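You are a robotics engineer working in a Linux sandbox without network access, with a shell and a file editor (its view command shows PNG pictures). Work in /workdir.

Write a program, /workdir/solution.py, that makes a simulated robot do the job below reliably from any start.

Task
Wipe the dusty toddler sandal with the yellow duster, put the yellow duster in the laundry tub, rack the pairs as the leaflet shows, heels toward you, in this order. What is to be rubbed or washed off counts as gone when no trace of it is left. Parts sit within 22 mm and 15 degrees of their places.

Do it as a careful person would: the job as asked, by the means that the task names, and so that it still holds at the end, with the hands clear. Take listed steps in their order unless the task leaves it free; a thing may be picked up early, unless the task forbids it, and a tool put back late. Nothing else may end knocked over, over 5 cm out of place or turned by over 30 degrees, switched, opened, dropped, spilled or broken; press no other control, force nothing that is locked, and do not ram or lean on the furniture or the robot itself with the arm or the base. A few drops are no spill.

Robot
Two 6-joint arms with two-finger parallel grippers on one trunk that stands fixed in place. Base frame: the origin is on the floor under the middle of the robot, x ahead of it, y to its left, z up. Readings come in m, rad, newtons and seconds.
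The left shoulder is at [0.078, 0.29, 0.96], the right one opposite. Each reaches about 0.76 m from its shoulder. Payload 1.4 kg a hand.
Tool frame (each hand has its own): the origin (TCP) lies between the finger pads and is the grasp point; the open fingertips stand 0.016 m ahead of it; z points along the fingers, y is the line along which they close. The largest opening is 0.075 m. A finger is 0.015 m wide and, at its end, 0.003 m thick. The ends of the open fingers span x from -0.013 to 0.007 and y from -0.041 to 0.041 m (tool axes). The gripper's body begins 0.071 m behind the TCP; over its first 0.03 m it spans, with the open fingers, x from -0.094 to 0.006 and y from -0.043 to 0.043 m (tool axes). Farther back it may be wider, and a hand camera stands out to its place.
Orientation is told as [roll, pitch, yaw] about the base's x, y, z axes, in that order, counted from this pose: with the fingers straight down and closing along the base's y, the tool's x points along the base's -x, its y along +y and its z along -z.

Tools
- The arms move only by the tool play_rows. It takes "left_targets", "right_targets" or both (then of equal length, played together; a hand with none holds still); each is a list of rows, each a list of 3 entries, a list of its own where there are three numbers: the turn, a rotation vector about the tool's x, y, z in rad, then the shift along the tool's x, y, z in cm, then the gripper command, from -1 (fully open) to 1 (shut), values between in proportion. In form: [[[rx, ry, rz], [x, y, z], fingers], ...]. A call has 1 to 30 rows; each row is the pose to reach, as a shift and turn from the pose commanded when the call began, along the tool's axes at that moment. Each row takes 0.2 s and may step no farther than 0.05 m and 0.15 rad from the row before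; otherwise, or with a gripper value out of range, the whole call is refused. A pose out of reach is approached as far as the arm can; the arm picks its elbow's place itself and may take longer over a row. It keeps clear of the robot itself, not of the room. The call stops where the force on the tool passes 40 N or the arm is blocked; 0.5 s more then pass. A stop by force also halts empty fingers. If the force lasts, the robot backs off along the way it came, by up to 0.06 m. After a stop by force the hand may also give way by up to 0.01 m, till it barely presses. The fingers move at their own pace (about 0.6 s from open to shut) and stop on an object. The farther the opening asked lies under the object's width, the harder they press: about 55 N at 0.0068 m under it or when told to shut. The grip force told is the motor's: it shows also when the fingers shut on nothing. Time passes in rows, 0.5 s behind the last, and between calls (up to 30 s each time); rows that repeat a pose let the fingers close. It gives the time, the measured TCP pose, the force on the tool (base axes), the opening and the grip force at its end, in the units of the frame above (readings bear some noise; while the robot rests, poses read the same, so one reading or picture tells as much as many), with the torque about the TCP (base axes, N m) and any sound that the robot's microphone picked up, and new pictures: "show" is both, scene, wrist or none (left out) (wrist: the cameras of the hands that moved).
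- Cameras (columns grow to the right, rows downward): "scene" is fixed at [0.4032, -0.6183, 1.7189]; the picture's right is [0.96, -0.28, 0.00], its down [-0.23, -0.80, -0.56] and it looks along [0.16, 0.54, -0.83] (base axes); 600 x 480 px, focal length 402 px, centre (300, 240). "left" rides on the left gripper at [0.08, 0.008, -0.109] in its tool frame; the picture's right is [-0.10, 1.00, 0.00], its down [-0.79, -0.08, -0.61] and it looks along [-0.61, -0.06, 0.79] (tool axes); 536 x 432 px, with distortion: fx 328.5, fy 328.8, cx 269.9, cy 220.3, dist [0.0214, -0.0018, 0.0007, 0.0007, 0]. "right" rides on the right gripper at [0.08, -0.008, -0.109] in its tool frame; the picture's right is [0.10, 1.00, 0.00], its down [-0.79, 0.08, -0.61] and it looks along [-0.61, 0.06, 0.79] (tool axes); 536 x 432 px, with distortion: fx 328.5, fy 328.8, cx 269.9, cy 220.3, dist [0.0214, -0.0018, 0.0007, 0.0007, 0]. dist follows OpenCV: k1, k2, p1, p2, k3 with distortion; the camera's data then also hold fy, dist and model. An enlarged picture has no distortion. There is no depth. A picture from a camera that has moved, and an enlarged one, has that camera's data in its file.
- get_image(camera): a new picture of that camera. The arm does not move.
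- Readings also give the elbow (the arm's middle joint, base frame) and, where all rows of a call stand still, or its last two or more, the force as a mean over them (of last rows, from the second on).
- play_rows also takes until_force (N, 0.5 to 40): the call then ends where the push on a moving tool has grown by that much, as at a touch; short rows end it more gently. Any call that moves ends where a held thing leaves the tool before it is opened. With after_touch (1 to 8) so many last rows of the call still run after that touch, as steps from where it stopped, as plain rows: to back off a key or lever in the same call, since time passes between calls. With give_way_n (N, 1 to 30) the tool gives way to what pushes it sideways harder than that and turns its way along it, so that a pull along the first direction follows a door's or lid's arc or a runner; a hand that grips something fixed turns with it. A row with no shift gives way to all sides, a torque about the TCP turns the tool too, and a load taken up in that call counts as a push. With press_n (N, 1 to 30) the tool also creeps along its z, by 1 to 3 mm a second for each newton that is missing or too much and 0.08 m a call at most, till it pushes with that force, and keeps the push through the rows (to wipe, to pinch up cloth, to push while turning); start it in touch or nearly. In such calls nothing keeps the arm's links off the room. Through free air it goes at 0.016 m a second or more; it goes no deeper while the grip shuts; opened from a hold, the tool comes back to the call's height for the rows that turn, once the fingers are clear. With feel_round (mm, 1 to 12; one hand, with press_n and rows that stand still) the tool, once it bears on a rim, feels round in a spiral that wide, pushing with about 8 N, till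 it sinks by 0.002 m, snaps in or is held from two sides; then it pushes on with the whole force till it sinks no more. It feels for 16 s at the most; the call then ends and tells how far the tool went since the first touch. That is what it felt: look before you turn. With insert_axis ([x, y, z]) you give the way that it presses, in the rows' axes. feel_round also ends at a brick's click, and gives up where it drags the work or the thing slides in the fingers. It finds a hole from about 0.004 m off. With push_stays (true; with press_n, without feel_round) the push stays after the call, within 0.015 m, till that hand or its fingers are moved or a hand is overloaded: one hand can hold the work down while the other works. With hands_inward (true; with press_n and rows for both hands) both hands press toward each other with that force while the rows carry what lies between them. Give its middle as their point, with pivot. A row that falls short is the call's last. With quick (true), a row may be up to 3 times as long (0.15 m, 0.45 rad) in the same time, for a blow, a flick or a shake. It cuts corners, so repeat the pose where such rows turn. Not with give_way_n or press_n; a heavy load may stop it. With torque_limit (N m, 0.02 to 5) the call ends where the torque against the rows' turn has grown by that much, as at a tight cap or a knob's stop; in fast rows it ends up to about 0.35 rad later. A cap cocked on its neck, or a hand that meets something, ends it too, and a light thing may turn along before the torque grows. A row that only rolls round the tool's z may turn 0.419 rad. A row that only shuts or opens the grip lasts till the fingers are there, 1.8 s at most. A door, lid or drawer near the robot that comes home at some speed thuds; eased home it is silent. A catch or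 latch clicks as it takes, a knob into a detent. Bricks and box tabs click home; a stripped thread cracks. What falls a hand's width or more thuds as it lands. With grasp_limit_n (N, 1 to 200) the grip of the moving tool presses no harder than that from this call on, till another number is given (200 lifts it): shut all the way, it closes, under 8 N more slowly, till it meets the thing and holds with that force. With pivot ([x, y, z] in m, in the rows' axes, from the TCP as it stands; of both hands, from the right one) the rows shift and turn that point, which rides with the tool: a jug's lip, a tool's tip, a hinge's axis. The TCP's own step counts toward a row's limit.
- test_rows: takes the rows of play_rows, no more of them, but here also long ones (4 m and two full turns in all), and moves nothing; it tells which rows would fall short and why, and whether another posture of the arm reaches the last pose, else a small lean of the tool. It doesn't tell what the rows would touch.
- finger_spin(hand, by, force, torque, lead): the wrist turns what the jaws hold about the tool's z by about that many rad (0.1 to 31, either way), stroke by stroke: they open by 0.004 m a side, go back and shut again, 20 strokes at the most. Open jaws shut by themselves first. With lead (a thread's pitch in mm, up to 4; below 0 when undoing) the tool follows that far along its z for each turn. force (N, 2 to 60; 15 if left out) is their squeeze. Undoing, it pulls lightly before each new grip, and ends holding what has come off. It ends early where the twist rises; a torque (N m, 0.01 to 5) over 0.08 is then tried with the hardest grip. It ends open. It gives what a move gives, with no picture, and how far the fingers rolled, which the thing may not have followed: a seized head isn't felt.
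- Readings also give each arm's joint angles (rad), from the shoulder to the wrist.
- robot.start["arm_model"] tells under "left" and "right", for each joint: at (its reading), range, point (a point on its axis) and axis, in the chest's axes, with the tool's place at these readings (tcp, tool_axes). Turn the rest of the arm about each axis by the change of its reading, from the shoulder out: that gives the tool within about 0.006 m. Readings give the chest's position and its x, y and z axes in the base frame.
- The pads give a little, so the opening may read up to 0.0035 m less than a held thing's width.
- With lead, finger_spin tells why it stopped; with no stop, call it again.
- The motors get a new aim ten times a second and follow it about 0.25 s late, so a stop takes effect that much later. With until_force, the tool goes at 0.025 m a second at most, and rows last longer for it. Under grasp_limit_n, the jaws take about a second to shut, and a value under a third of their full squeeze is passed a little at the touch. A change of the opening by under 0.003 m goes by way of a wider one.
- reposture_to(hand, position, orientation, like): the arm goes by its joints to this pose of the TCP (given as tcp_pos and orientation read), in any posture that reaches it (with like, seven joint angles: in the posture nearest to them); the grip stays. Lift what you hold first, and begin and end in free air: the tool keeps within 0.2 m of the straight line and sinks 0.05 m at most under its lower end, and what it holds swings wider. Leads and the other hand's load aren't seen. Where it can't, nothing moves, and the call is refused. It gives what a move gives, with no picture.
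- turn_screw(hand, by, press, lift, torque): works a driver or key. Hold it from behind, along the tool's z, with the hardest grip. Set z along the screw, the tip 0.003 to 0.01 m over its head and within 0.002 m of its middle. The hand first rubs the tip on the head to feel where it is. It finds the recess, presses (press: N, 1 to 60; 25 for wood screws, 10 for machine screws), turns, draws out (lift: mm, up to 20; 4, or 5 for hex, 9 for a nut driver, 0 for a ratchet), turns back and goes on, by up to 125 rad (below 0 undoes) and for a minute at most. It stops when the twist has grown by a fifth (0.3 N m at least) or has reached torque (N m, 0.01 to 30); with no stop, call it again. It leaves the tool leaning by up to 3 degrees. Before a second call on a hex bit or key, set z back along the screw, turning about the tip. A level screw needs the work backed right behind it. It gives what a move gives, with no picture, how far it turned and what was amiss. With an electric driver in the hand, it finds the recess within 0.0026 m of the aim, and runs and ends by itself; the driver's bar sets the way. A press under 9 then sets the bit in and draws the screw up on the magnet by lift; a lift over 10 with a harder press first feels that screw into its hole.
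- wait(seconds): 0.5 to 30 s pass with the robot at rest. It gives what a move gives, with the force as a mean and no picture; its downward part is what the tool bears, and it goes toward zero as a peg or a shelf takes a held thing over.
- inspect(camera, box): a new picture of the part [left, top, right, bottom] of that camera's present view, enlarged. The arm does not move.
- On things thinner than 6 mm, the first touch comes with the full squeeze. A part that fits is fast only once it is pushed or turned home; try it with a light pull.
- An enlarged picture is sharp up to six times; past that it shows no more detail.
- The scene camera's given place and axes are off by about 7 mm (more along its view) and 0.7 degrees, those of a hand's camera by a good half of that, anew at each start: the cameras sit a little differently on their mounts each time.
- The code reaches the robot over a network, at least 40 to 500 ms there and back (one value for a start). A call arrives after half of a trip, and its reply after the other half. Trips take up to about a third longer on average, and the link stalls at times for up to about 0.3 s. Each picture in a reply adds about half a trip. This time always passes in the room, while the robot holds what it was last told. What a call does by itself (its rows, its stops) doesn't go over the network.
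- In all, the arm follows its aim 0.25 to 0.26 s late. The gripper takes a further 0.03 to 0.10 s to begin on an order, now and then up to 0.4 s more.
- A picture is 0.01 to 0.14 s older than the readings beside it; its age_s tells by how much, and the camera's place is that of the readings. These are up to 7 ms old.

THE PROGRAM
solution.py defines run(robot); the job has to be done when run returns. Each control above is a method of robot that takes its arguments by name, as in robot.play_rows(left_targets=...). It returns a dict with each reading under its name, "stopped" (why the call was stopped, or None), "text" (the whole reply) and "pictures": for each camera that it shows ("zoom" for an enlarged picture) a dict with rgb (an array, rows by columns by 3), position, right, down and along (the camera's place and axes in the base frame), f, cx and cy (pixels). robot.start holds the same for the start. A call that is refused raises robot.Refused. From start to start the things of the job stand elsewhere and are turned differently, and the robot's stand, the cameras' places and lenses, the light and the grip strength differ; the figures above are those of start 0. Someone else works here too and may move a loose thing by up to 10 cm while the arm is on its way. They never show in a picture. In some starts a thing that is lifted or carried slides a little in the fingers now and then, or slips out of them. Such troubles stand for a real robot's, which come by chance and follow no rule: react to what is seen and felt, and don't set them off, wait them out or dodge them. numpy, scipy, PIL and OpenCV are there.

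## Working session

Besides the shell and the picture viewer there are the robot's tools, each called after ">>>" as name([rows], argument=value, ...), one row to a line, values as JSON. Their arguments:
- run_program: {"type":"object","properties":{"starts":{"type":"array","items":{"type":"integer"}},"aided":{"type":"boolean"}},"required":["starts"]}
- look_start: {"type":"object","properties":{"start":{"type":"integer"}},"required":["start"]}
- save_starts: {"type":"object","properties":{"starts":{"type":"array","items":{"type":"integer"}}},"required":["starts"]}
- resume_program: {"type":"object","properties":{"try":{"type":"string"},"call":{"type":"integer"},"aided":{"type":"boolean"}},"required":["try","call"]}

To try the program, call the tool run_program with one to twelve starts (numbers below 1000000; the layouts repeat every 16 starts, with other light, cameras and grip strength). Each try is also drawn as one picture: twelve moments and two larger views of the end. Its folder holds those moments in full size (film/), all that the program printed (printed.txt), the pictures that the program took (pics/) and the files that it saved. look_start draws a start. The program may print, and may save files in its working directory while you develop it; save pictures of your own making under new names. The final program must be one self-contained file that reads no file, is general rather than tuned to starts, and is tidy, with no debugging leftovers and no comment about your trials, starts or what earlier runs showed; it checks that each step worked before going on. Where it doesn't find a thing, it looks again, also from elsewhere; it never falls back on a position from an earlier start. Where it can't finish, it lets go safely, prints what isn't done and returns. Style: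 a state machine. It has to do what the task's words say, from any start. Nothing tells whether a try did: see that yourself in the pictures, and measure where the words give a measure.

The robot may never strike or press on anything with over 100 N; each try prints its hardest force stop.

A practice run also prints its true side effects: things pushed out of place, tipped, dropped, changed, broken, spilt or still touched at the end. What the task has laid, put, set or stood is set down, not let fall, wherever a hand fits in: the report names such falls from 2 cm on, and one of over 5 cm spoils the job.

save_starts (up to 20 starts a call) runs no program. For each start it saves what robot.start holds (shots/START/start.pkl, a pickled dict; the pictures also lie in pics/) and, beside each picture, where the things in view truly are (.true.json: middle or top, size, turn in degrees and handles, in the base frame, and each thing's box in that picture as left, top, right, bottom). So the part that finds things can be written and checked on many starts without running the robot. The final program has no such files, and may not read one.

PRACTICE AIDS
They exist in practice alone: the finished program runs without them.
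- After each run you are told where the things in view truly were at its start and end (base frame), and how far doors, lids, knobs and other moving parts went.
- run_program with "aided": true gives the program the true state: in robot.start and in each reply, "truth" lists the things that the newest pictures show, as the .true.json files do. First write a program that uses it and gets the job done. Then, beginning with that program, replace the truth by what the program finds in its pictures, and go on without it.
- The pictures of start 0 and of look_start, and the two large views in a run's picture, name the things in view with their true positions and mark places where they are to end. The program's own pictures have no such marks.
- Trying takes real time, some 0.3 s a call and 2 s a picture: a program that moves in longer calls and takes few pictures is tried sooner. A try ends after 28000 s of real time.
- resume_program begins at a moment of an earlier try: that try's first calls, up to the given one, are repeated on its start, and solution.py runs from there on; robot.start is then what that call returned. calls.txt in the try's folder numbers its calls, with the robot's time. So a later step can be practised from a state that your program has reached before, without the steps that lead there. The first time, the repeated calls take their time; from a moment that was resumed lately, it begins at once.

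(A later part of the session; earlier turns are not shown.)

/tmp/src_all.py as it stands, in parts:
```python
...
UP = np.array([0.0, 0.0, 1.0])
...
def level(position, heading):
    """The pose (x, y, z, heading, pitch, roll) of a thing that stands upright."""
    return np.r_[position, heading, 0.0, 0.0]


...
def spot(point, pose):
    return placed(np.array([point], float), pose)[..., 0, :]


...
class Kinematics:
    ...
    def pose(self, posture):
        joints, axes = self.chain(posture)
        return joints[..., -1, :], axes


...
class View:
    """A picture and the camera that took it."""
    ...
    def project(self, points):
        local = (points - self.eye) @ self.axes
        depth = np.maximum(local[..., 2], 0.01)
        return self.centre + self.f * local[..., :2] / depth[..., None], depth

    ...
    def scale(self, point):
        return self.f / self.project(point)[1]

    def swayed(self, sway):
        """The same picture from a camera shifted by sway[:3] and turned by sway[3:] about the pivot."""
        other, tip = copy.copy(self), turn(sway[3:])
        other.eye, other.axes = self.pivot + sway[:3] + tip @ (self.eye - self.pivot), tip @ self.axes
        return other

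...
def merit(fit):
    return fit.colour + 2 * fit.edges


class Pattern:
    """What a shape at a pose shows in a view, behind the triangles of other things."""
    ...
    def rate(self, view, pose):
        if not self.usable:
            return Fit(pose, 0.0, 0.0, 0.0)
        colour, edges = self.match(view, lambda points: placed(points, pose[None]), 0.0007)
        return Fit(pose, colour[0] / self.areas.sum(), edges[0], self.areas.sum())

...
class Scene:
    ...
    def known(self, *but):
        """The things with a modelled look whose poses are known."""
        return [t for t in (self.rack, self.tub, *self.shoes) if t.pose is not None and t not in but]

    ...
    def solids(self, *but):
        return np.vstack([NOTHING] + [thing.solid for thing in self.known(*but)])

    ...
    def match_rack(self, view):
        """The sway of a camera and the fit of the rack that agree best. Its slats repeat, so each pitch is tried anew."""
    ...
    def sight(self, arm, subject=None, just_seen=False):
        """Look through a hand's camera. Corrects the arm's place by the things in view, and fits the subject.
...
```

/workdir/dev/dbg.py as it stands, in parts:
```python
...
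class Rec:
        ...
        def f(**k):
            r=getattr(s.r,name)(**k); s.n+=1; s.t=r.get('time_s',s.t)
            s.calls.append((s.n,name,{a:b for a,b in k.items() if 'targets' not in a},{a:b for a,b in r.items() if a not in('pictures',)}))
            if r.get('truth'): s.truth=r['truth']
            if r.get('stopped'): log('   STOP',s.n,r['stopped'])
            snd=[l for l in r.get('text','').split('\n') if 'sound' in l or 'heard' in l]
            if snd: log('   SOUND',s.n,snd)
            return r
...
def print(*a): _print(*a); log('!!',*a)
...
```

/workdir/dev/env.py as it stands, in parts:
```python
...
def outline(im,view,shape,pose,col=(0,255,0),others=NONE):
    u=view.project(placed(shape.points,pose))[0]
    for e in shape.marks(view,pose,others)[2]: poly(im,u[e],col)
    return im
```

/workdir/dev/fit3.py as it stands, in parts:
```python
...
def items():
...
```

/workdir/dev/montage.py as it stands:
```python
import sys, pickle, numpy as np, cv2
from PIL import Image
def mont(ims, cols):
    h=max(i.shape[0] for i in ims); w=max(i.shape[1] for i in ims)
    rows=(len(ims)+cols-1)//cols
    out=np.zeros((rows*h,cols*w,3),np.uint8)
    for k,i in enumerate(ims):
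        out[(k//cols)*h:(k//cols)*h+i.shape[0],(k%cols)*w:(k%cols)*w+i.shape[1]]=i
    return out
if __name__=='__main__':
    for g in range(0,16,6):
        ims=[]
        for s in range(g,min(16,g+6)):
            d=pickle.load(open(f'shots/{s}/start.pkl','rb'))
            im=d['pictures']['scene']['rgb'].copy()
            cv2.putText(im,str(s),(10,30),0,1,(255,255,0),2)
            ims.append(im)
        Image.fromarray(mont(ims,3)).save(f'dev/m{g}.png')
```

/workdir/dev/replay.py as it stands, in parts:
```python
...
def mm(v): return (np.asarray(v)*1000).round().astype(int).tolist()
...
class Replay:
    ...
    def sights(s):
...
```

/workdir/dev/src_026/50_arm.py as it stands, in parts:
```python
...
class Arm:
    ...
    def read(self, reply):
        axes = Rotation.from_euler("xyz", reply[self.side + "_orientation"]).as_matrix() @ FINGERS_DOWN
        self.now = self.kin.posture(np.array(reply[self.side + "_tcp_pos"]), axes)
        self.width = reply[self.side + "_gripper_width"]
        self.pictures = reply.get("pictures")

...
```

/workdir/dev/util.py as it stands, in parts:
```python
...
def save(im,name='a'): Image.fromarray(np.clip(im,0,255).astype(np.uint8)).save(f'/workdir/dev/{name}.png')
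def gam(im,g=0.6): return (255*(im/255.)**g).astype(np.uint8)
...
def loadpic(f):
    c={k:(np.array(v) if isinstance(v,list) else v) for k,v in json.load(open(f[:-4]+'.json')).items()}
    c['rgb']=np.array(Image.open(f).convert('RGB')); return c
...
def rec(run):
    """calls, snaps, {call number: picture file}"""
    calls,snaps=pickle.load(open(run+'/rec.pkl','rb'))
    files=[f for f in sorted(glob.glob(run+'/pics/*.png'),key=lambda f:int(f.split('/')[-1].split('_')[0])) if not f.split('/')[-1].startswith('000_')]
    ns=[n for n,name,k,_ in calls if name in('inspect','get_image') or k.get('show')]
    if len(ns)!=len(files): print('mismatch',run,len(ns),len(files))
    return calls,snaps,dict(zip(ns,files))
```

>>> run_program(starts=[42,27,158,171,131,142,153,41,16,133,129,40], aided=true)

```text
start 42: the program ran to its end; ended at 61 s after 31 calls; force stops 0; side effects: none; picture: runs/031_start42/film.png
truly, at the start (base frame, m): yellow duster middle [0.682, 0.399, 0.751]; dusty toddler sandal middle [0.469, 0.052, 0.763], turned -85.0 degrees; tub top [0.744, -0.46, 0.744], turned -96.0 degrees; toddler clog middle [0.499, 0.168, 0.765], turned -93.0 degrees; toddler clog middle [0.497, 0.475, 0.765], turned 69.0 degrees; toddler sandal middle [0.469, -0.173, 0.763], turned -90.0 degrees; toddler trainer middle [0.465, -0.274, 0.775], turned -94.0 degrees; toddler trainer middle [0.472, 0.266, 0.775], turned -89.0 degrees; toddler slip-on middle [0.535, -0.433, 0.767], turned 91.0 degrees; toddler slip-on middle [0.492, -0.041, 0.767], turned 81.0 degrees
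truly, at the end (base frame, m): yellow duster middle [0.682, 0.399, 0.751]; dusty toddler sandal middle [0.469, 0.052, 0.763], turned -85.0 degrees; tub top [0.744, -0.46, 0.744], turned -96.0 degrees; toddler clog middle [0.499, 0.168, 0.765], turned -93.0 degrees; toddler clog middle [0.497, 0.475, 0.765], turned 69.0 degrees; toddler sandal middle [0.469, -0.173, 0.763], turned -90.0 degrees; toddler trainer middle [0.465, -0.274, 0.775], turned -94.0 degrees; toddler trainer middle [0.472, 0.266, 0.775], turned -89.0 degrees; toddler slip-on middle [0.535, -0.433, 0.767], turned 91.0 degrees; toddler slip-on middle [0.492, -0.041, 0.767], turned 81.0 degrees; toddler shoe rack middle [0.671, 0.0, 0.771], turned -90.0 degrees

start 27: the program ran to its end; ended at 69 s after 31 calls; force stops 0; side effects: none; picture: runs/031_start27/film.png
truly, at the start (base frame, m): yellow duster middle [0.632, 0.349, 0.751]; dusty toddler sandal middle [0.441, -0.016, 0.763], turned -94.0 degrees; tub top [0.756, -0.49, 0.744], turned -59.0 degrees; toddler clog middle [0.432, 0.125, 0.765], turned -71.0 degrees; toddler clog middle [0.447, 0.363, 0.765], turned -86.0 degrees; toddler sandal middle [0.394, -0.229, 0.763], turned 21.0 degrees; toddler trainer middle [0.483, -0.528, 0.775], turned -121.0 degrees; toddler trainer middle [0.421, 0.227, 0.775], turned 89.0 degrees; toddler slip-on middle [0.464, -0.416, 0.767], turned -92.0 degrees; toddler slip-on middle [0.423, -0.103, 0.767], turned 88.0 degrees; toddler shoe rack middle [0.621, -0.05, 0.771], turned -90.0 degrees
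truly, at the end (base frame, m): yellow duster middle [0.632, 0.349, 0.751]; dusty toddler sandal middle [0.441, -0.016, 0.763], turned -94.0 degrees; tub top [0.756, -0.49, 0.744], turned -59.0 degrees; toddler clog middle [0.432, 0.125, 0.765], turned -71.0 degrees; toddler clog middle [0.447, 0.363, 0.765], turned -86.0 degrees; toddler sandal middle [0.394, -0.229, 0.763], turned 21.0 degrees; toddler trainer middle [0.483, -0.528, 0.775], turned -121.0 degrees; toddler trainer middle [0.421, 0.227, 0.775], turned 89.0 degrees; toddler slip-on middle [0.464, -0.416, 0.767], turned -92.0 degrees; toddler slip-on middle [0.423, -0.103, 0.767], turned 88.0 degrees; toddler shoe rack middle [0.621, -0.05, 0.771], turned -90.0 degrees; leaflet middle [0.873, -0.091, 0.873], turned -102.0 degrees

start 158: the program ran to its end; ended at 69 s after 31 calls; force stops 0; side effects: none; picture: runs/031_start158/film.png
truly, at the start (base frame, m): yellow duster middle [0.682, 0.399, 0.751]; dusty toddler sandal middle [0.472, 0.073, 0.763], turned -84.0 degrees; tub top [0.673, -0.444, 0.744], turned -95.0 degrees; toddler clog middle [0.469, 0.179, 0.765], turned -75.0 degrees; toddler clog middle [0.541, 0.473, 0.765], turned -63.0 degrees; toddler sandal middle [0.487, -0.162, 0.763], turned -88.0 degrees; toddler trainer middle [0.455, -0.293, 0.775], turned -100.0 degrees; toddler trainer middle [0.492, 0.295, 0.775], turned -109.0 degrees; toddler slip-on middle [0.482, -0.424, 0.767], turned -138.0 degrees; toddler slip-on middle [0.481, -0.071, 0.767], turned 90.0 degrees; toddler shoe rack middle [0.671, 0.0, 0.771], turned -90.0 degrees
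truly, at the end (base frame, m): yellow duster middle [0.682, 0.399, 0.751]; dusty toddler sandal middle [0.472, 0.073, 0.763], turned -84.0 degrees; tub top [0.673, -0.444, 0.744], turned -95.0 degrees; toddler clog middle [0.469, 0.179, 0.765], turned -75.0 degrees; toddler clog middle [0.541, 0.473, 0.765], turned -63.0 degrees; toddler trainer middle [0.455, -0.293, 0.775], turned -100.0 degrees; toddler trainer middle [0.492, 0.295, 0.775], turned -109.0 degrees; toddler slip-on middle [0.482, -0.424, 0.767], turned -138.0 degrees; toddler slip-on middle [0.481, -0.071, 0.767], turned 90.0 degrees; toddler shoe rack middle [0.671, 0.0, 0.771], turned -90.0 degrees; leaflet middle [0.939, 0.036, 0.873], turned -109.0 degrees

start 171: the program ran to its end; ended at 73 s after 31 calls; force stops 0; side effects: none; picture: runs/031_start171/film.png
truly, at the start (base frame, m): yellow duster middle [0.632, 0.349, 0.751]; dusty toddler sandal middle [0.441, -0.016, 0.763], turned -94.0 degrees; tub top [0.756, -0.49, 0.744], turned -59.0 degrees; toddler clog middle [0.432, 0.125, 0.765], turned -71.0 degrees; toddler clog middle [0.447, 0.363, 0.765], turned -86.0 degrees; toddler sandal middle [0.394, -0.229, 0.763], turned 21.0 degrees; toddler trainer middle [0.483, -0.528, 0.775], turned -121.0 degrees; toddler trainer middle [0.421, 0.227, 0.775], turned 89.0 degrees; toddler slip-on middle [0.464, -0.416, 0.767], turned -92.0 degrees; toddler slip-on middle [0.423, -0.103, 0.767], turned 88.0 degrees; toddler shoe rack middle [0.621, -0.05, 0.771], turned -90.0 degrees
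truly, at the end (base frame, m): yellow duster middle [0.632, 0.349, 0.751]; dusty toddler sandal middle [0.441, -0.016, 0.763], turned -94.0 degrees; tub top [0.756, -0.49, 0.744], turned -59.0 degrees; toddler clog middle [0.432, 0.125, 0.765], turned -71.0 degrees; toddler clog middle [0.447, 0.363, 0.765], turned -86.0 degrees; toddler sandal middle [0.394, -0.229, 0.763], turned 21.0 degrees; toddler trainer middle [0.483, -0.528, 0.775], turned -121.0 degrees; toddler trainer middle [0.421, 0.227, 0.775], turned 89.0 degrees; toddler slip-on middle [0.464, -0.416, 0.767], turned -92.0 degrees; toddler slip-on middle [0.423, -0.103, 0.767], turned 88.0 degrees; toddler shoe rack middle [0.621, -0.05, 0.771], turned -90.0 degrees

start 131: the program ran to its end; ended at 60 s after 31 calls; force stops 0; side effects: none; picture: runs/031_start131/film.png
truly, at the start (base frame, m): yellow duster middle [0.732, 0.449, 0.751]; dusty toddler sandal middle [0.522, 0.124, 0.763], turned -88.0 degrees; tub top [0.761, -0.412, 0.744], turned -91.0 degrees; toddler clog middle [0.518, 0.228, 0.765], turned -92.0 degrees; toddler clog middle [0.5, 0.522, 0.765], turned -100.0 degrees; toddler sandal middle [0.497, -0.127, 0.763], turned -87.0 degrees; toddler trainer middle [0.529, -0.225, 0.775], turned -88.0 degrees; toddler trainer middle [0.522, 0.332, 0.775], turned -118.0 degrees; toddler slip-on middle [0.584, -0.383, 0.767], turned 151.0 degrees; toddler slip-on middle [0.517, 0.028, 0.767], turned -100.0 degrees
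truly, at the end (base frame, m): yellow duster middle [0.732, 0.449, 0.751]; dusty toddler sandal middle [0.522, 0.124, 0.763], turned -88.0 degrees; tub top [0.761, -0.412, 0.744], turned -91.0 degrees; toddler clog middle [0.518, 0.228, 0.765], turned -92.0 degrees; toddler clog middle [0.5, 0.522, 0.765], turned -100.0 degrees; toddler sandal middle [0.497, -0.127, 0.763], turned -87.0 degrees; toddler trainer middle [0.529, -0.225, 0.775], turned -88.0 degrees; toddler trainer middle [0.522, 0.332, 0.775], turned -118.0 degrees; toddler slip-on middle [0.584, -0.383, 0.767], turned 151.0 degrees; toddler slip-on middle [0.517, 0.028, 0.767], turned -100.0 degrees; toddler shoe rack middle [0.721, 0.05, 0.771], turned -90.0 degrees

start 142: the program ran to its end; ended at 65 s after 31 calls; force stops 0; side effects: none; picture: runs/031_start142/film.png
truly, at the start (base frame, m): yellow duster middle [0.682, 0.399, 0.751]; dusty toddler sandal middle [0.472, 0.073, 0.763], turned -84.0 degrees; tub top [0.673, -0.444, 0.744], turned -95.0 degrees; toddler clog middle [0.469, 0.179, 0.765], turned -75.0 degrees; toddler clog middle [0.541, 0.473, 0.765], turned -63.0 degrees; toddler sandal middle [0.487, -0.162, 0.763], turned -88.0 degrees; toddler trainer middle [0.455, -0.293, 0.775], turned -100.0 degrees; toddler trainer middle [0.492, 0.295, 0.775], turned -109.0 degrees; toddler slip-on middle [0.482, -0.424, 0.767], turned -138.0 degrees; toddler slip-on middle [0.481, -0.071, 0.767], turned 90.0 degrees; toddler shoe rack middle [0.671, 0.0, 0.771], turned -90.0 degrees
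truly, at the end (base frame, m): yellow duster middle [0.682, 0.399, 0.751]; dusty toddler sandal middle [0.472, 0.073, 0.763], turned -84.0 degrees; tub top [0.673, -0.444, 0.744], turned -95.0 degrees; toddler clog middle [0.469, 0.179, 0.765], turned -75.0 degrees; toddler clog middle [0.541, 0.473, 0.765], turned -63.0 degrees; toddler trainer middle [0.455, -0.293, 0.775], turned -100.0 degrees; toddler trainer middle [0.492, 0.295, 0.775], turned -109.0 degrees; toddler slip-on middle [0.482, -0.424, 0.767], turned -138.0 degrees; toddler slip-on middle [0.481, -0.071, 0.767], turned 90.0 degrees; toddler shoe rack middle [0.671, 0.0, 0.771], turned -90.0 degrees; leaflet middle [0.939, 0.036, 0.873], turned -109.0 degrees

start 153: the program ran to its end; ended at 61 s after 31 calls; force stops 0; side effects: none; picture: runs/031_start153/film.png
truly, at the start (base frame, m): yellow duster middle [0.732, 0.449, 0.751]; dusty toddler sandal middle [0.516, 0.097, 0.763], turned -100.0 degrees; tub top [0.752, -0.388, 0.744], turned -92.0 degrees; toddler clog middle [0.514, 0.243, 0.765], turned -91.0 degrees; toddler clog middle [0.517, 0.484, 0.765], turned 1.0 degrees; toddler sandal middle [0.537, -0.136, 0.763], turned -90.0 degrees; toddler trainer middle [0.533, -0.23, 0.775], turned -105.0 degrees; toddler trainer middle [0.53, 0.325, 0.775], turned -97.0 degrees; toddler slip-on middle [0.532, -0.393, 0.767], turned 72.0 degrees; toddler slip-on middle [0.535, -0.021, 0.767], turned -83.0 degrees
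truly, at the end (base frame, m): yellow duster middle [0.732, 0.449, 0.751]; dusty toddler sandal middle [0.516, 0.097, 0.763], turned -100.0 degrees; tub top [0.752, -0.388, 0.744], turned -92.0 degrees; toddler clog middle [0.514, 0.243, 0.765], turned -91.0 degrees; toddler clog middle [0.517, 0.484, 0.765], turned 1.0 degrees; toddler sandal middle [0.537, -0.136, 0.763], turned -90.0 degrees; toddler trainer middle [0.533, -0.23, 0.775], turned -105.0 degrees; toddler trainer middle [0.53, 0.325, 0.775], turned -97.0 degrees; toddler slip-on middle [0.532, -0.393, 0.767], turned 72.0 degrees; toddler slip-on middle [0.535, -0.021, 0.767], turned -83.0 degrees; toddler shoe rack middle [0.721, 0.05, 0.771], turned -90.0 degrees; leaflet middle [0.989, 0.157, 0.873], turned -78.0 degrees

start 41: the program ran to its end; ended at 65 s after 31 calls; force stops 0; side effects: none; picture: runs/031_start41/film.png
truly, at the start (base frame, m): yellow duster middle [0.732, 0.449, 0.751]; dusty toddler sandal middle [0.516, 0.097, 0.763], turned -100.0 degrees; tub top [0.752, -0.388, 0.744], turned -92.0 degrees; toddler clog middle [0.514, 0.243, 0.765], turned -91.0 degrees; toddler clog middle [0.517, 0.484, 0.765], turned 1.0 degrees; toddler sandal middle [0.537, -0.136, 0.763], turned -90.0 degrees; toddler trainer middle [0.533, -0.23, 0.775], turned -105.0 degrees; toddler trainer middle [0.53, 0.325, 0.775], turned -97.0 degrees; toddler slip-on middle [0.532, -0.393, 0.767], turned 72.0 degrees; toddler slip-on middle [0.535, -0.021, 0.767], turned -83.0 degrees
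truly, at the end (base frame, m): yellow duster middle [0.732, 0.449, 0.751]; dusty toddler sandal middle [0.516, 0.097, 0.763], turned -100.0 degrees; tub top [0.752, -0.388, 0.744], turned -92.0 degrees; toddler clog middle [0.514, 0.243, 0.765], turned -91.0 degrees; toddler clog middle [0.517, 0.484, 0.765], turned 1.0 degrees; toddler sandal middle [0.537, -0.136, 0.763], turned -90.0 degrees; toddler trainer middle [0.533, -0.23, 0.775], turned -105.0 degrees; toddler trainer middle [0.53, 0.325, 0.775], turned -97.0 degrees; toddler slip-on middle [0.532, -0.393, 0.767], turned 72.0 degrees; toddler slip-on middle [0.535, -0.021, 0.767], turned -83.0 degrees; toddler shoe rack middle [0.721, 0.05, 0.771], turned -90.0 degrees; leaflet middle [0.989, 0.157, 0.873], turned -78.0 degrees

start 16: the program ran to its end; ended at 70 s after 31 calls; force stops 0; side effects: none; picture: runs/031_start16/film.png
truly, at the start (base frame, m): yellow duster middle [0.732, 0.449, 0.751]; dusty toddler sandal middle [0.521, 0.126, 0.763], turned -97.0 degrees; tub top [0.771, -0.413, 0.744], turned -70.0 degrees; toddler clog middle [0.52, 0.223, 0.765], turned -83.0 degrees; toddler clog middle [0.504, 0.455, 0.765], turned -33.0 degrees; toddler sandal middle [0.528, -0.106, 0.763], turned 67.0 degrees; toddler trainer middle [0.533, -0.252, 0.775], turned -93.0 degrees; toddler trainer middle [0.537, 0.326, 0.775], turned -94.0 degrees; toddler slip-on middle [0.544, -0.433, 0.767], turned 56.0 degrees; toddler slip-on middle [0.539, 0.028, 0.767], turned -101.0 degrees
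truly, at the end (base frame, m): yellow duster middle [0.732, 0.449, 0.751]; dusty toddler sandal middle [0.521, 0.126, 0.763], turned -97.0 degrees; tub top [0.771, -0.413, 0.744], turned -70.0 degrees; toddler clog middle [0.52, 0.223, 0.765], turned -83.0 degrees; toddler clog middle [0.504, 0.455, 0.765], turned -33.0 degrees; toddler sandal middle [0.528, -0.106, 0.763], turned 67.0 degrees; toddler trainer middle [0.533, -0.252, 0.775], turned -93.0 degrees; toddler trainer middle [0.537, 0.326, 0.775], turned -94.0 degrees; toddler slip-on middle [0.544, -0.433, 0.767], turned 56.0 degrees; toddler shoe rack middle [0.721, 0.05, 0.771], turned -90.0 degrees

start 133: the program ran to its end; ended at 62 s after 31 calls; force stops 0; side effects: none; picture: runs/031_start133/film.png
truly, at the start (base frame, m): yellow duster middle [0.732, 0.449, 0.751]; dusty toddler sandal middle [0.515, 0.106, 0.763], turned -81.0 degrees; tub top [0.677, -0.401, 0.744], turned -83.0 degrees; toddler clog middle [0.522, 0.211, 0.765], turned -84.0 degrees; toddler clog middle [0.519, 0.477, 0.765], turned -112.0 degrees; toddler sandal middle [0.501, -0.087, 0.763], turned 74.0 degrees; toddler trainer middle [0.532, -0.221, 0.775], turned -88.0 degrees; toddler trainer middle [0.529, 0.35, 0.775], turned -76.0 degrees; toddler slip-on middle [0.501, -0.393, 0.767], turned -7.0 degrees; toddler slip-on middle [0.546, 0.007, 0.767], turned -86.0 degrees
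truly, at the end (base frame, m): yellow duster middle [0.732, 0.449, 0.751]; dusty toddler sandal middle [0.515, 0.106, 0.763], turned -81.0 degrees; tub top [0.677, -0.401, 0.744], turned -83.0 degrees; toddler clog middle [0.522, 0.211, 0.765], turned -84.0 degrees; toddler clog middle [0.519, 0.477, 0.765], turned -112.0 degrees; toddler sandal middle [0.501, -0.087, 0.763], turned 74.0 degrees; toddler trainer middle [0.532, -0.221, 0.775], turned -88.0 degrees; toddler trainer middle [0.529, 0.35, 0.775], turned -76.0 degrees; toddler slip-on middle [0.501, -0.393, 0.767], turned -7.0 degrees; toddler slip-on middle [0.546, 0.007, 0.767], turned -86.0 degrees; toddler shoe rack middle [0.721, 0.05, 0.771], turned -90.0 degrees; leaflet middle [0.983, 0.097, 0.873], turned -71.0 degrees

start 129: the program ran to its end; ended at 86 s after 31 calls; force stops 0; side effects: none; picture: runs/031_start129/film.png
truly, at the start (base frame, m): yellow duster middle [0.732, 0.449, 0.751]; dusty toddler sandal middle [0.529, 0.118, 0.763], turned -88.0 degrees; tub top [0.75, -0.403, 0.744], turned -61.0 degrees; toddler clog middle [0.549, 0.209, 0.765], turned -90.0 degrees; toddler clog middle [0.545, 0.459, 0.765], turned 58.0 degrees; toddler sandal middle [0.531, -0.112, 0.763], turned -94.0 degrees; toddler trainer middle [0.527, -0.207, 0.775], turned -99.0 degrees; toddler trainer middle [0.542, 0.339, 0.775], turned -99.0 degrees; toddler slip-on middle [0.467, -0.333, 0.767], turned 44.0 degrees; toddler slip-on middle [0.515, -0.019, 0.767], turned -92.0 degrees
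truly, at the end (base frame, m): yellow duster middle [0.732, 0.449, 0.751]; dusty toddler sandal middle [0.529, 0.118, 0.763], turned -88.0 degrees; tub top [0.75, -0.403, 0.744], turned -61.0 degrees; toddler clog middle [0.549, 0.209, 0.765], turned -90.0 degrees; toddler clog middle [0.545, 0.459, 0.765], turned 58.0 degrees; toddler sandal middle [0.531, -0.112, 0.763], turned -94.0 degrees; toddler trainer middle [0.527, -0.207, 0.775], turned -99.0 degrees; toddler trainer middle [0.542, 0.339, 0.775], turned -99.0 degrees; toddler slip-on middle [0.467, -0.333, 0.767], turned 44.0 degrees; toddler slip-on middle [0.515, -0.019, 0.767], turned -92.0 degrees; toddler shoe rack middle [0.721, 0.05, 0.771], turned -90.0 degrees

start 40: the program ran to its end; ended at 75 s after 31 calls; force stops 0; side effects: none; picture: runs/031_start40/film.png
truly, at the start (base frame, m): yellow duster middle [0.732, 0.449, 0.751]; dusty toddler sandal middle [0.535, 0.102, 0.763], turned -82.0 degrees; tub top [0.76, -0.406, 0.744], turned -79.0 degrees; toddler clog middle [0.512, 0.219, 0.765], turned -70.0 degrees; toddler clog middle [0.519, 0.503, 0.765], turned 40.0 degrees; toddler sandal middle [0.517, -0.116, 0.763], turned -88.0 degrees; toddler trainer middle [0.53, -0.243, 0.775], turned -108.0 degrees; toddler trainer middle [0.524, 0.337, 0.775], turned -106.0 degrees; toddler slip-on middle [0.541, -0.403, 0.767], turned -90.0 degrees; toddler slip-on middle [0.545, 0.019, 0.767], turned -90.0 degrees
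truly, at the end (base frame, m): yellow duster middle [0.732, 0.449, 0.751]; dusty toddler sandal middle [0.535, 0.102, 0.763], turned -82.0 degrees; tub top [0.76, -0.406, 0.744], turned -79.0 degrees; toddler clog middle [0.512, 0.219, 0.765], turned -70.0 degrees; toddler clog middle [0.519, 0.503, 0.765], turned 40.0 degrees; toddler sandal middle [0.517, -0.116, 0.763], turned -88.0 degrees; toddler trainer middle [0.53, -0.243, 0.775], turned -108.0 degrees; toddler trainer middle [0.524, 0.337, 0.775], turned -106.0 degrees; toddler slip-on middle [0.541, -0.403, 0.767], turned -90.0 degrees; toddler slip-on middle [0.545, 0.019, 0.767], turned -90.0 degrees; toddler shoe rack middle [0.721, 0.05, 0.771], turned -90.0 degrees; leaflet middle [0.982, 0.148, 0.873], turned -99.0 degrees
```

```bash
cd /workdir; for r in runs/031_*; do echo "== $r $(grep -h 'MATCH' $r/log.txt | cut -c7-20 | tr '\n' '|') $(grep SWAY $r/log.txt)"; grep SHOE $r/log.txt | sed 's/SHOE [a-z]* [a-z-]* //' | tr -s ' \n' ' '; echo; grep 'sight#' $r/log.txt | sed 's/.*sight#[0-9]* \(.\)[a-z]* q[^]]*\] \(w[^]]*\]\).*rra:\([0-9.]*\).*/\1 \2 \3/' | tr '\n' ';'; grep -h 'end calls\|!!' $r/log.txt | cut -c10-; done
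```

```text
== runs/031_start129 0.84 0.84 2.52|0.82 0.87 2.55| SWAY [0, 0, -4, 7, 11, 1] rack [695, 54, 740, -22]
2.38/1.00 2.48/1.00 2.14/1.00 [0.33 0.28] 2.05/0.97 [-0. 0.] 2.30/1.00 2.00/1.00 2.55/1.00 1.84/1.00 
r w[-29, 2, 1] 2.0;r w[-32, 6, 0] 2.4;l w[-15, 7, 1] 2.7;l w[-17, 8, 1] 2.5; 31 sim 85 real 261 cpu 47 rss 356
== runs/031_start131 0.93 0.62 2.16|0.94 0.75 2.43| SWAY [0, 0, 2, 13, -1, 0] rack [721, 51, 740, -3]
2.30/1.00 1.97/1.00 2.48/1.00 [0.49 0.44] 2.40/1.00 [-0.02 -0.02] 1.99/0.98 1.65/1.00 2.39/1.00 2.05/1.00 
r w[-6, 3, 1] 2.4;r w[-5, 4, 0] 2.4;l w[-6, 2, 2] 2.6;l w[-5, 1, 1] 2.5; 31 sim 60 real 232 cpu 38 rss 345
== runs/031_start133 0.88 0.69 2.27|0.88 0.78 2.44| SWAY [0, 0, -1, -8, 1, 0] rack [703, 56, 740, 8]
2.32/1.00 2.08/1.00 2.51/1.00 [0.48 0.46] 2.46/1.00 [0. 0.01] 2.05/1.00 1.62/1.00 2.34/1.00 2.23/1.00 
r w[-18, 3, 2] 2.4;r w[-16, 7, 1] 2.4;l w[-16, 8, -1] 2.7;l w[-17, 7, -2] 2.5; 31 sim 62 real 211 cpu 34 rss 346
== runs/031_start142 0.57 0.77 2.11|0.54 0.85 2.24| SWAY [0, 0, -4, 10, 0, 0] rack [676, 8, 740, 7]
2.34/1.00 2.36/1.00 2.10/0.98 [-0. 0.03] 2.22/1.00 [0.4 0.35] 2.25/1.00 2.04/1.00 2.64/1.00 2.43/0.96 
r w[10, 0, -1] 2.5;r w[22, 7, -2] 2.5;l w[-1, 13, -1] 2.0;l w[3, 12, -1] 1.8; 31 sim 65 real 225 cpu 38 rss 349
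== runs/031_start153 0.89 0.63 2.14|0.94 0.76 2.45| SWAY [0, 0, 1, -1, 1, 0] rack [712, 62, 740, 19]
2.31/0.96 2.03/1.00 2.28/0.98 [-0.01 -0. ] 2.33/1.00 [0.47 0.43] 1.94/0.94 1.62/1.00 2.32/1.00 2.12/1.00 
r w[3, 9, 0] 2.6;r w[7, 10, 0] 2.4;l w[-8, 6, 1] 2.4;l w[-8, 4, 0] 2.4; 31 sim 61 real 220 cpu 38 rss 351
== runs/031_start158 0.60 0.73 2.06|0.53 0.84 2.22| SWAY [0, 0, 1, 2, 3, 0] rack [678, -1, 740, 6]
2.31/1.00 2.32/1.00 2.29/0.97 [0.01 0.04] 2.19/1.00 [0.4 0.34] 2.32/1.00 2.13/1.00 2.61/1.00 2.24/0.94 
r w[11, -7, 0] 2.4;r w[21, -1, -2] 2.5;l w[24, -6, 0] 2.7;l w[28, -8, -2] 2.6; 31 sim 68 real 236 cpu 40 rss 352
== runs/031_start16 0.95 0.83 2.61|0.95 0.83 2.62| SWAY [0, 0, 1, -4, 2, 0] rack [723, 46, 740, -4]
2.41/1.00 2.43/1.00 1.94/1.00 [-0.01 -0.01] 1.95/1.00 [0.39 0.35] 2.33/1.00 2.45/1.00 2.33/1.00 2.15/1.00 
r w[5, -6, -2] 2.5;r w[9, -4, -3] 2.4;l w[2, -1, -1] 2.5;l w[5, -2, -1] 2.5; 31 sim 70 real 242 cpu 39 rss 348
== runs/031_start171 0.54 0.77 2.08|0.50 0.83 2.17| SWAY [0, 0, 3, 3, -3, 0] rack [619, -49, 740, 3]
2.28/1.00 2.12/0.99 2.50/1.00 [0.38 0.34] 2.42/1.00 [ 0. nan] 2.29/1.00 1.98/0.94 2.60/1.00 2.50/1.00 
   sight#24 right q[1, 17, -25, -5] w[0, 5, 2] inn[-3, 2, 3, -30, 13, -4] lsa:0.0/0.0 rsa:2.4/0.9 lsl:2.0/0.8 rsl:2.3/0.6;r w[3, 4, 2] 2.4;   sight#29 left q[2, 12, 17, 4] w[0, 2, -3] inn[-2, 7, -5, 22, 7, 7] rcl:2.4/0.9 lsa:1.6/0.6 ltr:2.1/0.7;l w[10, -4, -5] 2.6; 31 sim 73 real 260 cpu 45 rss 353
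== runs/031_start27 0.93 0.64 2.20|0.93 0.74 2.40| SWAY [0, 0, 3, 2, 3, 0] rack [620, -39, 740, 4]
2.23/1.00 2.00/1.00 2.17/0.99 [0.46 0.44] 2.29/1.00 [-0.01 -0.01] 1.84/0.99 1.61/1.00 2.05/1.00 1.93/1.00 
   sight#24 right q[4, 6, -17, 4] w[0, 9, 1] inn[-1, 8, 2, -20, 3, 8] lsa:1.7/0.2 rsa:2.4/0.9 lsl:2.4/0.4 rsl:2.1/0.9;r w[2, 11, 1] 2.5;l w[8, 8, -1] 2.4;l w[8, 4, -1] 2.5; 31 sim 69 real 243 cpu 43 rss 351
== runs/031_start40 0.69 0.79 2.26|0.66 0.85 2.36| SWAY [0, 0, -1, -1, 0, 0] rack [737, 60, 740, 18]
2.34/1.00 2.44/1.00 2.23/1.00 [-0. 0.02] 2.24/1.00 [0.4 0.35] 2.38/1.00 2.23/1.00 2.59/1.00 2.20/1.00 
r w[3, 11, 2] 2.5;r w[7, 9, 3] 2.5;l w[4, 6, 4] 2.5;l w[4, 6, 3] 2.5; 31 sim 75 real 230 cpu 40 rss 351
== runs/031_start41 0.89 0.66 2.21|0.86 0.76 2.38| SWAY [0, 0, 4, 10, 4, 0] rack [710, 53, 740, 7]
2.14/1.00 2.29/0.94 2.52/1.00 [0.49 0.45] 2.29/0.94 [-0.01 -0. ] 1.69/1.00 1.94/0.82 1.86/1.00 2.13/1.00 
r w[0, 1, -1] 2.5;r w[4, 4, -2] 2.5;l w[-7, 1, 1] 2.7;l w[-8, -1, 0] 2.5; 31 sim 65 real 240 cpu 39 rss 347
== runs/031_start42 0.07 0.71 1.49|0.12 0.86 1.83| SWAY [0, 0, 1, -5, -1, 0] rack [666, -6, 740, -1]
2.34/1.00 2.34/0.96 2.27/1.00 [0. 0.02] 2.29/1.00 [0.35 0.3 ] 2.29/1.00 2.10/1.00 2.50/1.00 1.91/1.00 
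r w[1, -8, 0] 2.5;r w[3, -6, -1] 2.5;   sight#29 left q[-2, 18, -6, -3] w[0, -4, 3] inn[-4, -5, 6, -2, 18, -6] rcl:2.3/1.0 rsa:2.0/0.8 ltr:1.7/0.7;l w[-4, -4, 3] 2.5; 31 sim 61 real 223 cpu 39 rss 350
```

```bash
cd /workdir && cat > dev/t_lead2.py <<'E'
exec(open('/workdir/dev/replay.py').read())
import time
for run in sorted(glob.glob('/workdir/runs/031_*')):
    R=Replay(run); n=[c[0] for c in R.calls if c[1]=='inspect'][0]; v=View(loadpic(R.P[n]))
    tries=[]; _a=adjust
    def adjust(*a,**k):
        r=_a(*a,**k); tries.append((merit(r[2][0]),v.swayed(r[0]).project(r[2][0].pose[:3]+.04*UP)[0],r[0])); return r
    t0=time.time(); R.scene.match_rack(v); adjust=_a
    tries.sort(key=lambda t:-t[0]); sc=v.scale(np.array([.7,0,.78]))
    oth=[t for t in tries if np.linalg.norm(t[1]-tries[0][1])>.012*sc]
    same=[t for t in tries if np.linalg.norm(t[1]-tries[0][1])<=.012*sc]
    print(run[-8:],'best %.2f'%tries[0][0],'other',['%.2f'%t[0] for t in oth[:2]],'same',len(same),'t%.1f'%(time.time()-t0))
E
OMP_NUM_THREADS=1 python3 dev/t_lead2.py; grep 'sight#' runs/031_start142/log.txt runs/031_start129/log.txt | cut -c10-; python3 - <<'E'
import sys; sys.path.insert(0,'/workdir/dev')
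from util import *
ims=[]
for run,k in (('142',[-2,-1]),('129',[-4]),('42',[1])):
    c,s,P=rec('/workdir/runs/031_start'+run); F=list(P.values())
    ims+=[cv2.resize(gam(loadpic(F[i])['rgb'],.8),(536,432)) for i in k]
save(np.vstack([np.hstack(ims[:2]),np.hstack(ims[2:])]))
E
```

```text
start129 best 2.55 other ['2.37', '2.30'] same 7 t3.2
start131 best 2.43 other ['2.37', '2.36'] same 9 t3.1
start133 best 2.44 other ['2.38', '2.38'] same 9 t2.7
start142 best 2.24 other ['2.16', '2.07'] same 9 t2.7
start153 best 2.45 other ['2.39', '2.37'] same 9 t3.0
start158 best 2.22 other ['2.06', '2.05'] same 9 t2.7
_start16 best 2.62 other ['2.43', '2.41'] same 9 t3.4
start171 best 2.17 other ['2.12', '2.11'] same 9 t2.9
_start27 best 2.40 other ['2.35', '2.33'] same 8 t4.0
_start40 best 2.36 other ['2.31', '2.31'] same 9 t4.1
_start41 best 2.38 other ['2.38', '2.38'] same 9 t2.7
_start42 best 1.83 other ['1.77', '1.47'] same 9 t2.6
start142/log.txt:   sight#24 right q[1, 47, 1, 9] w[10, 0, -1] inn[-1, -2, 0, -11, 51, 11] rra:2.5/0.2 lsa:2.1/1.0 rtr:2.0/0.5 lsl:2.1/1.0
start142/log.txt:   sight#26 right q[4, 80, -11, 1] w[22, 7, -2] inn[2, 7, -4, -15, 37, -8] rra:2.5/0.7 ttu:1.9/0.4 lsa:2.1/0.2
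start142/log.txt:   sight#29 left q[0, 22, 15, -40] w[-1, 13, -1] inn[-6, 19, 0, 21, 19, -43] rra:2.0/0.3 rcl:2.3/0.9 rsa:2.0/0.9 ltr:2.2/0.9
start142/log.txt:   sight#31 left q[-7, 30, 16, -29] w[3, 12, -1] inn[2, -5, -1, -2, 8, 3] rra:1.8/0.7 rcl:0.0/0.0 ltr:1.9/0.1
start129/log.txt:   sight#24 right q[-1, -14, 19, -42] w[-29, 2, 1] inn[-28, 8, 3, 31, -12, -45] rra:2.0/0.3 ttu:0.0/0.0 rsa:2.1/1.0 rtr:1.6/0.9 lsl:1.9/1.0
start129/log.txt:   sight#26 right q[-5, -13, 12, -54] w[-32, 6, 0] inn[-5, 2, -1, 0, 2, -25] rra:2.4/0.7 ttu:2.3/0.6 rsa:2.0/0.3 rtr:1.7/0.2
start129/log.txt:   sight#29 left q[0, 15, -1, -19] w[-15, 7, 1] inn[-20, 8, 3, 1, 12, -21] rra:2.7/0.3 lcl:2.3/1.0 rcl:2.3/0.2 lsa:2.1/1.0 ltr:1.7/0.9
start129/log.txt:   sight#31 left q[-6, 12, -2, -10] w[-17, 8, 1] inn[-1, -3, 0, -6, -6, 4] rra:2.5/0.7 lcl:2.3/0.2 rcl:0.0/0.0 ltr:2.3/0.1
```

View /workdir/dev/a.png

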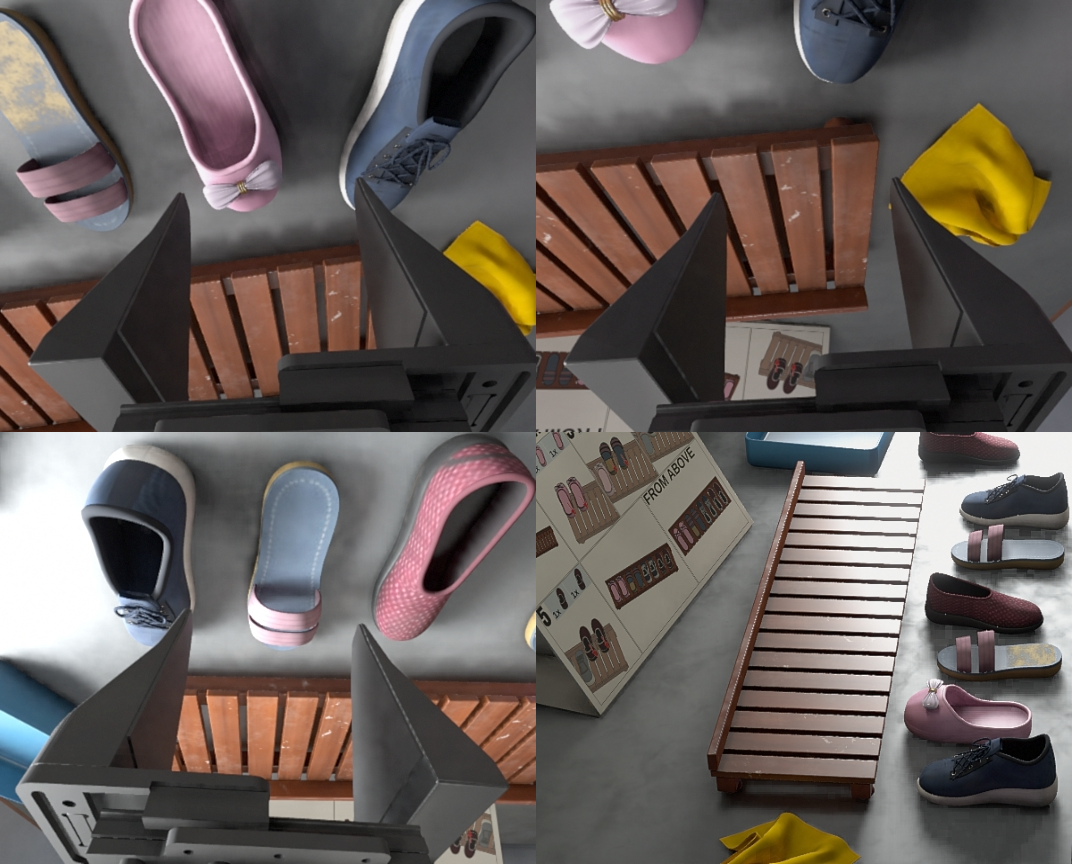

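```bash
cd /workdir && cat > dev/t_lead3.py <<'E'
exec(open('/workdir/dev/replay.py').read())
def leads(sc,v):
    out=[]
    for k in (-1,0,1):
        p=level(spot((0,.035625*k,0),sc.rack.pose),sc.rack.pose[3]); f=Pattern(v,sc.rack.shape,p,sc.solids(sc.rack)).rate(v,p); out.append((f.colour,f.edges))
    out=np.array(out); d=out[1]-out[[0,2]]
    return f'[{out[1,0]:.2f} {out[1,1]:.2f}] '+' '.join(f'{a:.2f}/{2*b:.2f}' for a,b in d)
for run in sorted(glob.glob('/workdir/runs/031_*')):
    R=Replay(run); out=[]
    for i,(n,st,arm,sub_) in enumerate(R.sights()):
        if i%2: out.append(leads(R.scene,R.scene.sight(arm)[0]))
    n=[c[0] for c in R.calls if c[1]=='inspect'][0]; v=View(loadpic(R.P[n])).swayed(R.snaps[-1]['sway'])
    print(run[-8:],'  |  '.join(out),' scene',leads(R.scene,v))
E
OMP_NUM_THREADS=1 python3 dev/t_lead3.py
```

```text
start129 [0.89 0.73] 0.20/0.17 0.24/0.02  |  [0.89 0.82] 0.24/0.02 0.11/0.18  scene [0.82 0.87] 0.14/0.05 0.07/0.10
start131 [0.89 0.75] 0.27/0.18 0.24/0.02  |  [0.89 0.81] 0.24/-0.01 0.11/0.15  scene [0.94 0.75] 0.15/0.10 0.03/0.01
start133 [0.89 0.76] 0.19/0.18 0.23/0.02  |  [0.90 0.80] 0.24/-0.03 0.11/0.17  scene [0.88 0.78] 0.09/0.13 0.05/0.02
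start142 [0.89 0.82] 0.16/0.24 0.25/0.01  |  [0.87 0.44] 0.15/0.09 0.15/0.11  scene [0.54 0.85] 0.17/0.03 -0.02/0.08
start153 [0.90 0.76] 0.19/0.19 0.23/0.01  |  [0.90 0.77] 0.23/-0.01 0.10/0.09  scene [0.98 0.76] 0.15/0.08 0.12/0.02
start158 [0.89 0.78] 0.20/0.25 0.25/0.05  |  [0.89 0.85] 0.24/0.03 0.10/0.21  scene [0.53 0.84] 0.16/0.02 -0.02/0.08
_start16 [0.89 0.73] 0.22/0.19 0.26/0.02  |  [0.89 0.81] 0.24/0.00 0.11/0.20  scene [0.95 0.83] 0.16/0.06 0.06/0.11
start171 [0.89 0.78] 0.19/0.22 0.26/0.00  |  [0.89 0.84] 0.26/0.04 0.14/0.23  scene [0.50 0.83] 0.12/0.05 -0.02/0.06
_start27 [0.89 0.79] 0.14/0.24 0.26/-0.00  |  [0.88 0.81] 0.25/0.03 0.12/0.20  scene [0.93 0.74] 0.20/0.10 0.05/0.00
_start40 [0.90 0.79] 0.25/0.21 0.23/0.04  |  [0.90 0.80] 0.23/-0.02 0.11/0.17  scene [0.66 0.85] 0.17/0.05 -0.00/0.09
_start41 [0.89 0.79] 0.21/0.18 0.24/0.03  |  [0.89 0.80] 0.25/-0.03 0.11/0.09  scene [0.98 0.76] 0.10/0.08 0.09/0.02
_start42 [0.89 0.82] 0.21/0.23 0.24/0.13  |  [0.89 0.83] 0.25/0.04 0.21/0.20  scene [0.12 0.86] 0.16/0.06 -0.01/0.07
```

```bash
cd /workdir && cat > /tmp/o.py <<'E'
exec(open('/workdir/dev/replay.py').read())
R=Replay('/workdir/runs/031_start142'); ims=[]
for i,(n,st,arm,sub_) in enumerate(R.sights()):
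    if i>=2:
        v,fits=R.scene.sight(arm); im=gam(v.rgb,.7).copy()
        for t,f in fits.items(): outline(im,v,t.shape,f.pose,others=R.scene.solids(t))
        ims.append(cv2.resize(im,None,fx=1.4,fy=1.4)); print(mm(arm.mount),{t.name:mm((f.pose-t.pose)[[0,1,3]]) for t,f in fits.items()})
        T=R.C[n][3]['truth']; print([(t['name'],t.get('centre')) for t in T if 'toddler' in t['name']])
print({t.name:mm(t.pose[:4]) for t in R.scene.known()})
save(np.hstack(ims))
E
OMP_NUM_THREADS=1 python3 /tmp/o.py
```

```text
[0, 0, 3] {'rack': [0, 0, 0], 'right clog': [-1, 0, 15], 'right sandal': [-1, 0, 6], 'left trainer': [-1, -2, -13]}
[('dusty toddler sandal', [0.472, 0.073, 0.763]), ('toddler clog', [0.469, 0.179, 0.765]), ('toddler clog', [0.541, 0.473, 0.765]), ('toddler sandal', [0.487, -0.162, 0.763]), ('toddler trainer', [0.455, -0.293, 0.775]), ('toddler trainer', [0.492, 0.295, 0.775]), ('toddler slip-on', [0.482, -0.424, 0.767]), ('toddler slip-on', [0.481, -0.071, 0.767]), ('toddler shoe rack', [0.671, 0.0, 0.771])]
[0, 0, 3] {'rack': [0, 0, 0], 'right clog': [0, 0, 0], 'left trainer': [2, 1, 4]}
[('dusty toddler sandal', [0.472, 0.073, 0.763]), ('toddler clog', [0.469, 0.179, 0.765]), ('toddler clog', [0.541, 0.473, 0.765]), ('toddler sandal', [0.487, -0.162, 0.763]), ('toddler trainer', [0.455, -0.293, 0.775]), ('toddler trainer', [0.492, 0.295, 0.775]), ('toddler slip-on', [0.482, -0.424, 0.767]), ('toddler slip-on', [0.481, -0.071, 0.767]), ('toddler shoe rack', [0.671, 0.0, 0.771])]
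{'rack': [676, 8, 740, 7], 'tub': [679, -432, 740, -36], 'left clog': [541, 481, 740, 507], 'right clog': [472, 188, 740, 240], 'left sandal': [492, -155, 740, 53], 'right sandal': [475, 82, 740, 85], 'left trainer': [493, 303, 740, 5984], 'right trainer': [460, -285, 740, 6083], 'left slip-on': [485, -61, 740, 3123], 'right slip-on': [490, -413, 740, 5477]}
```

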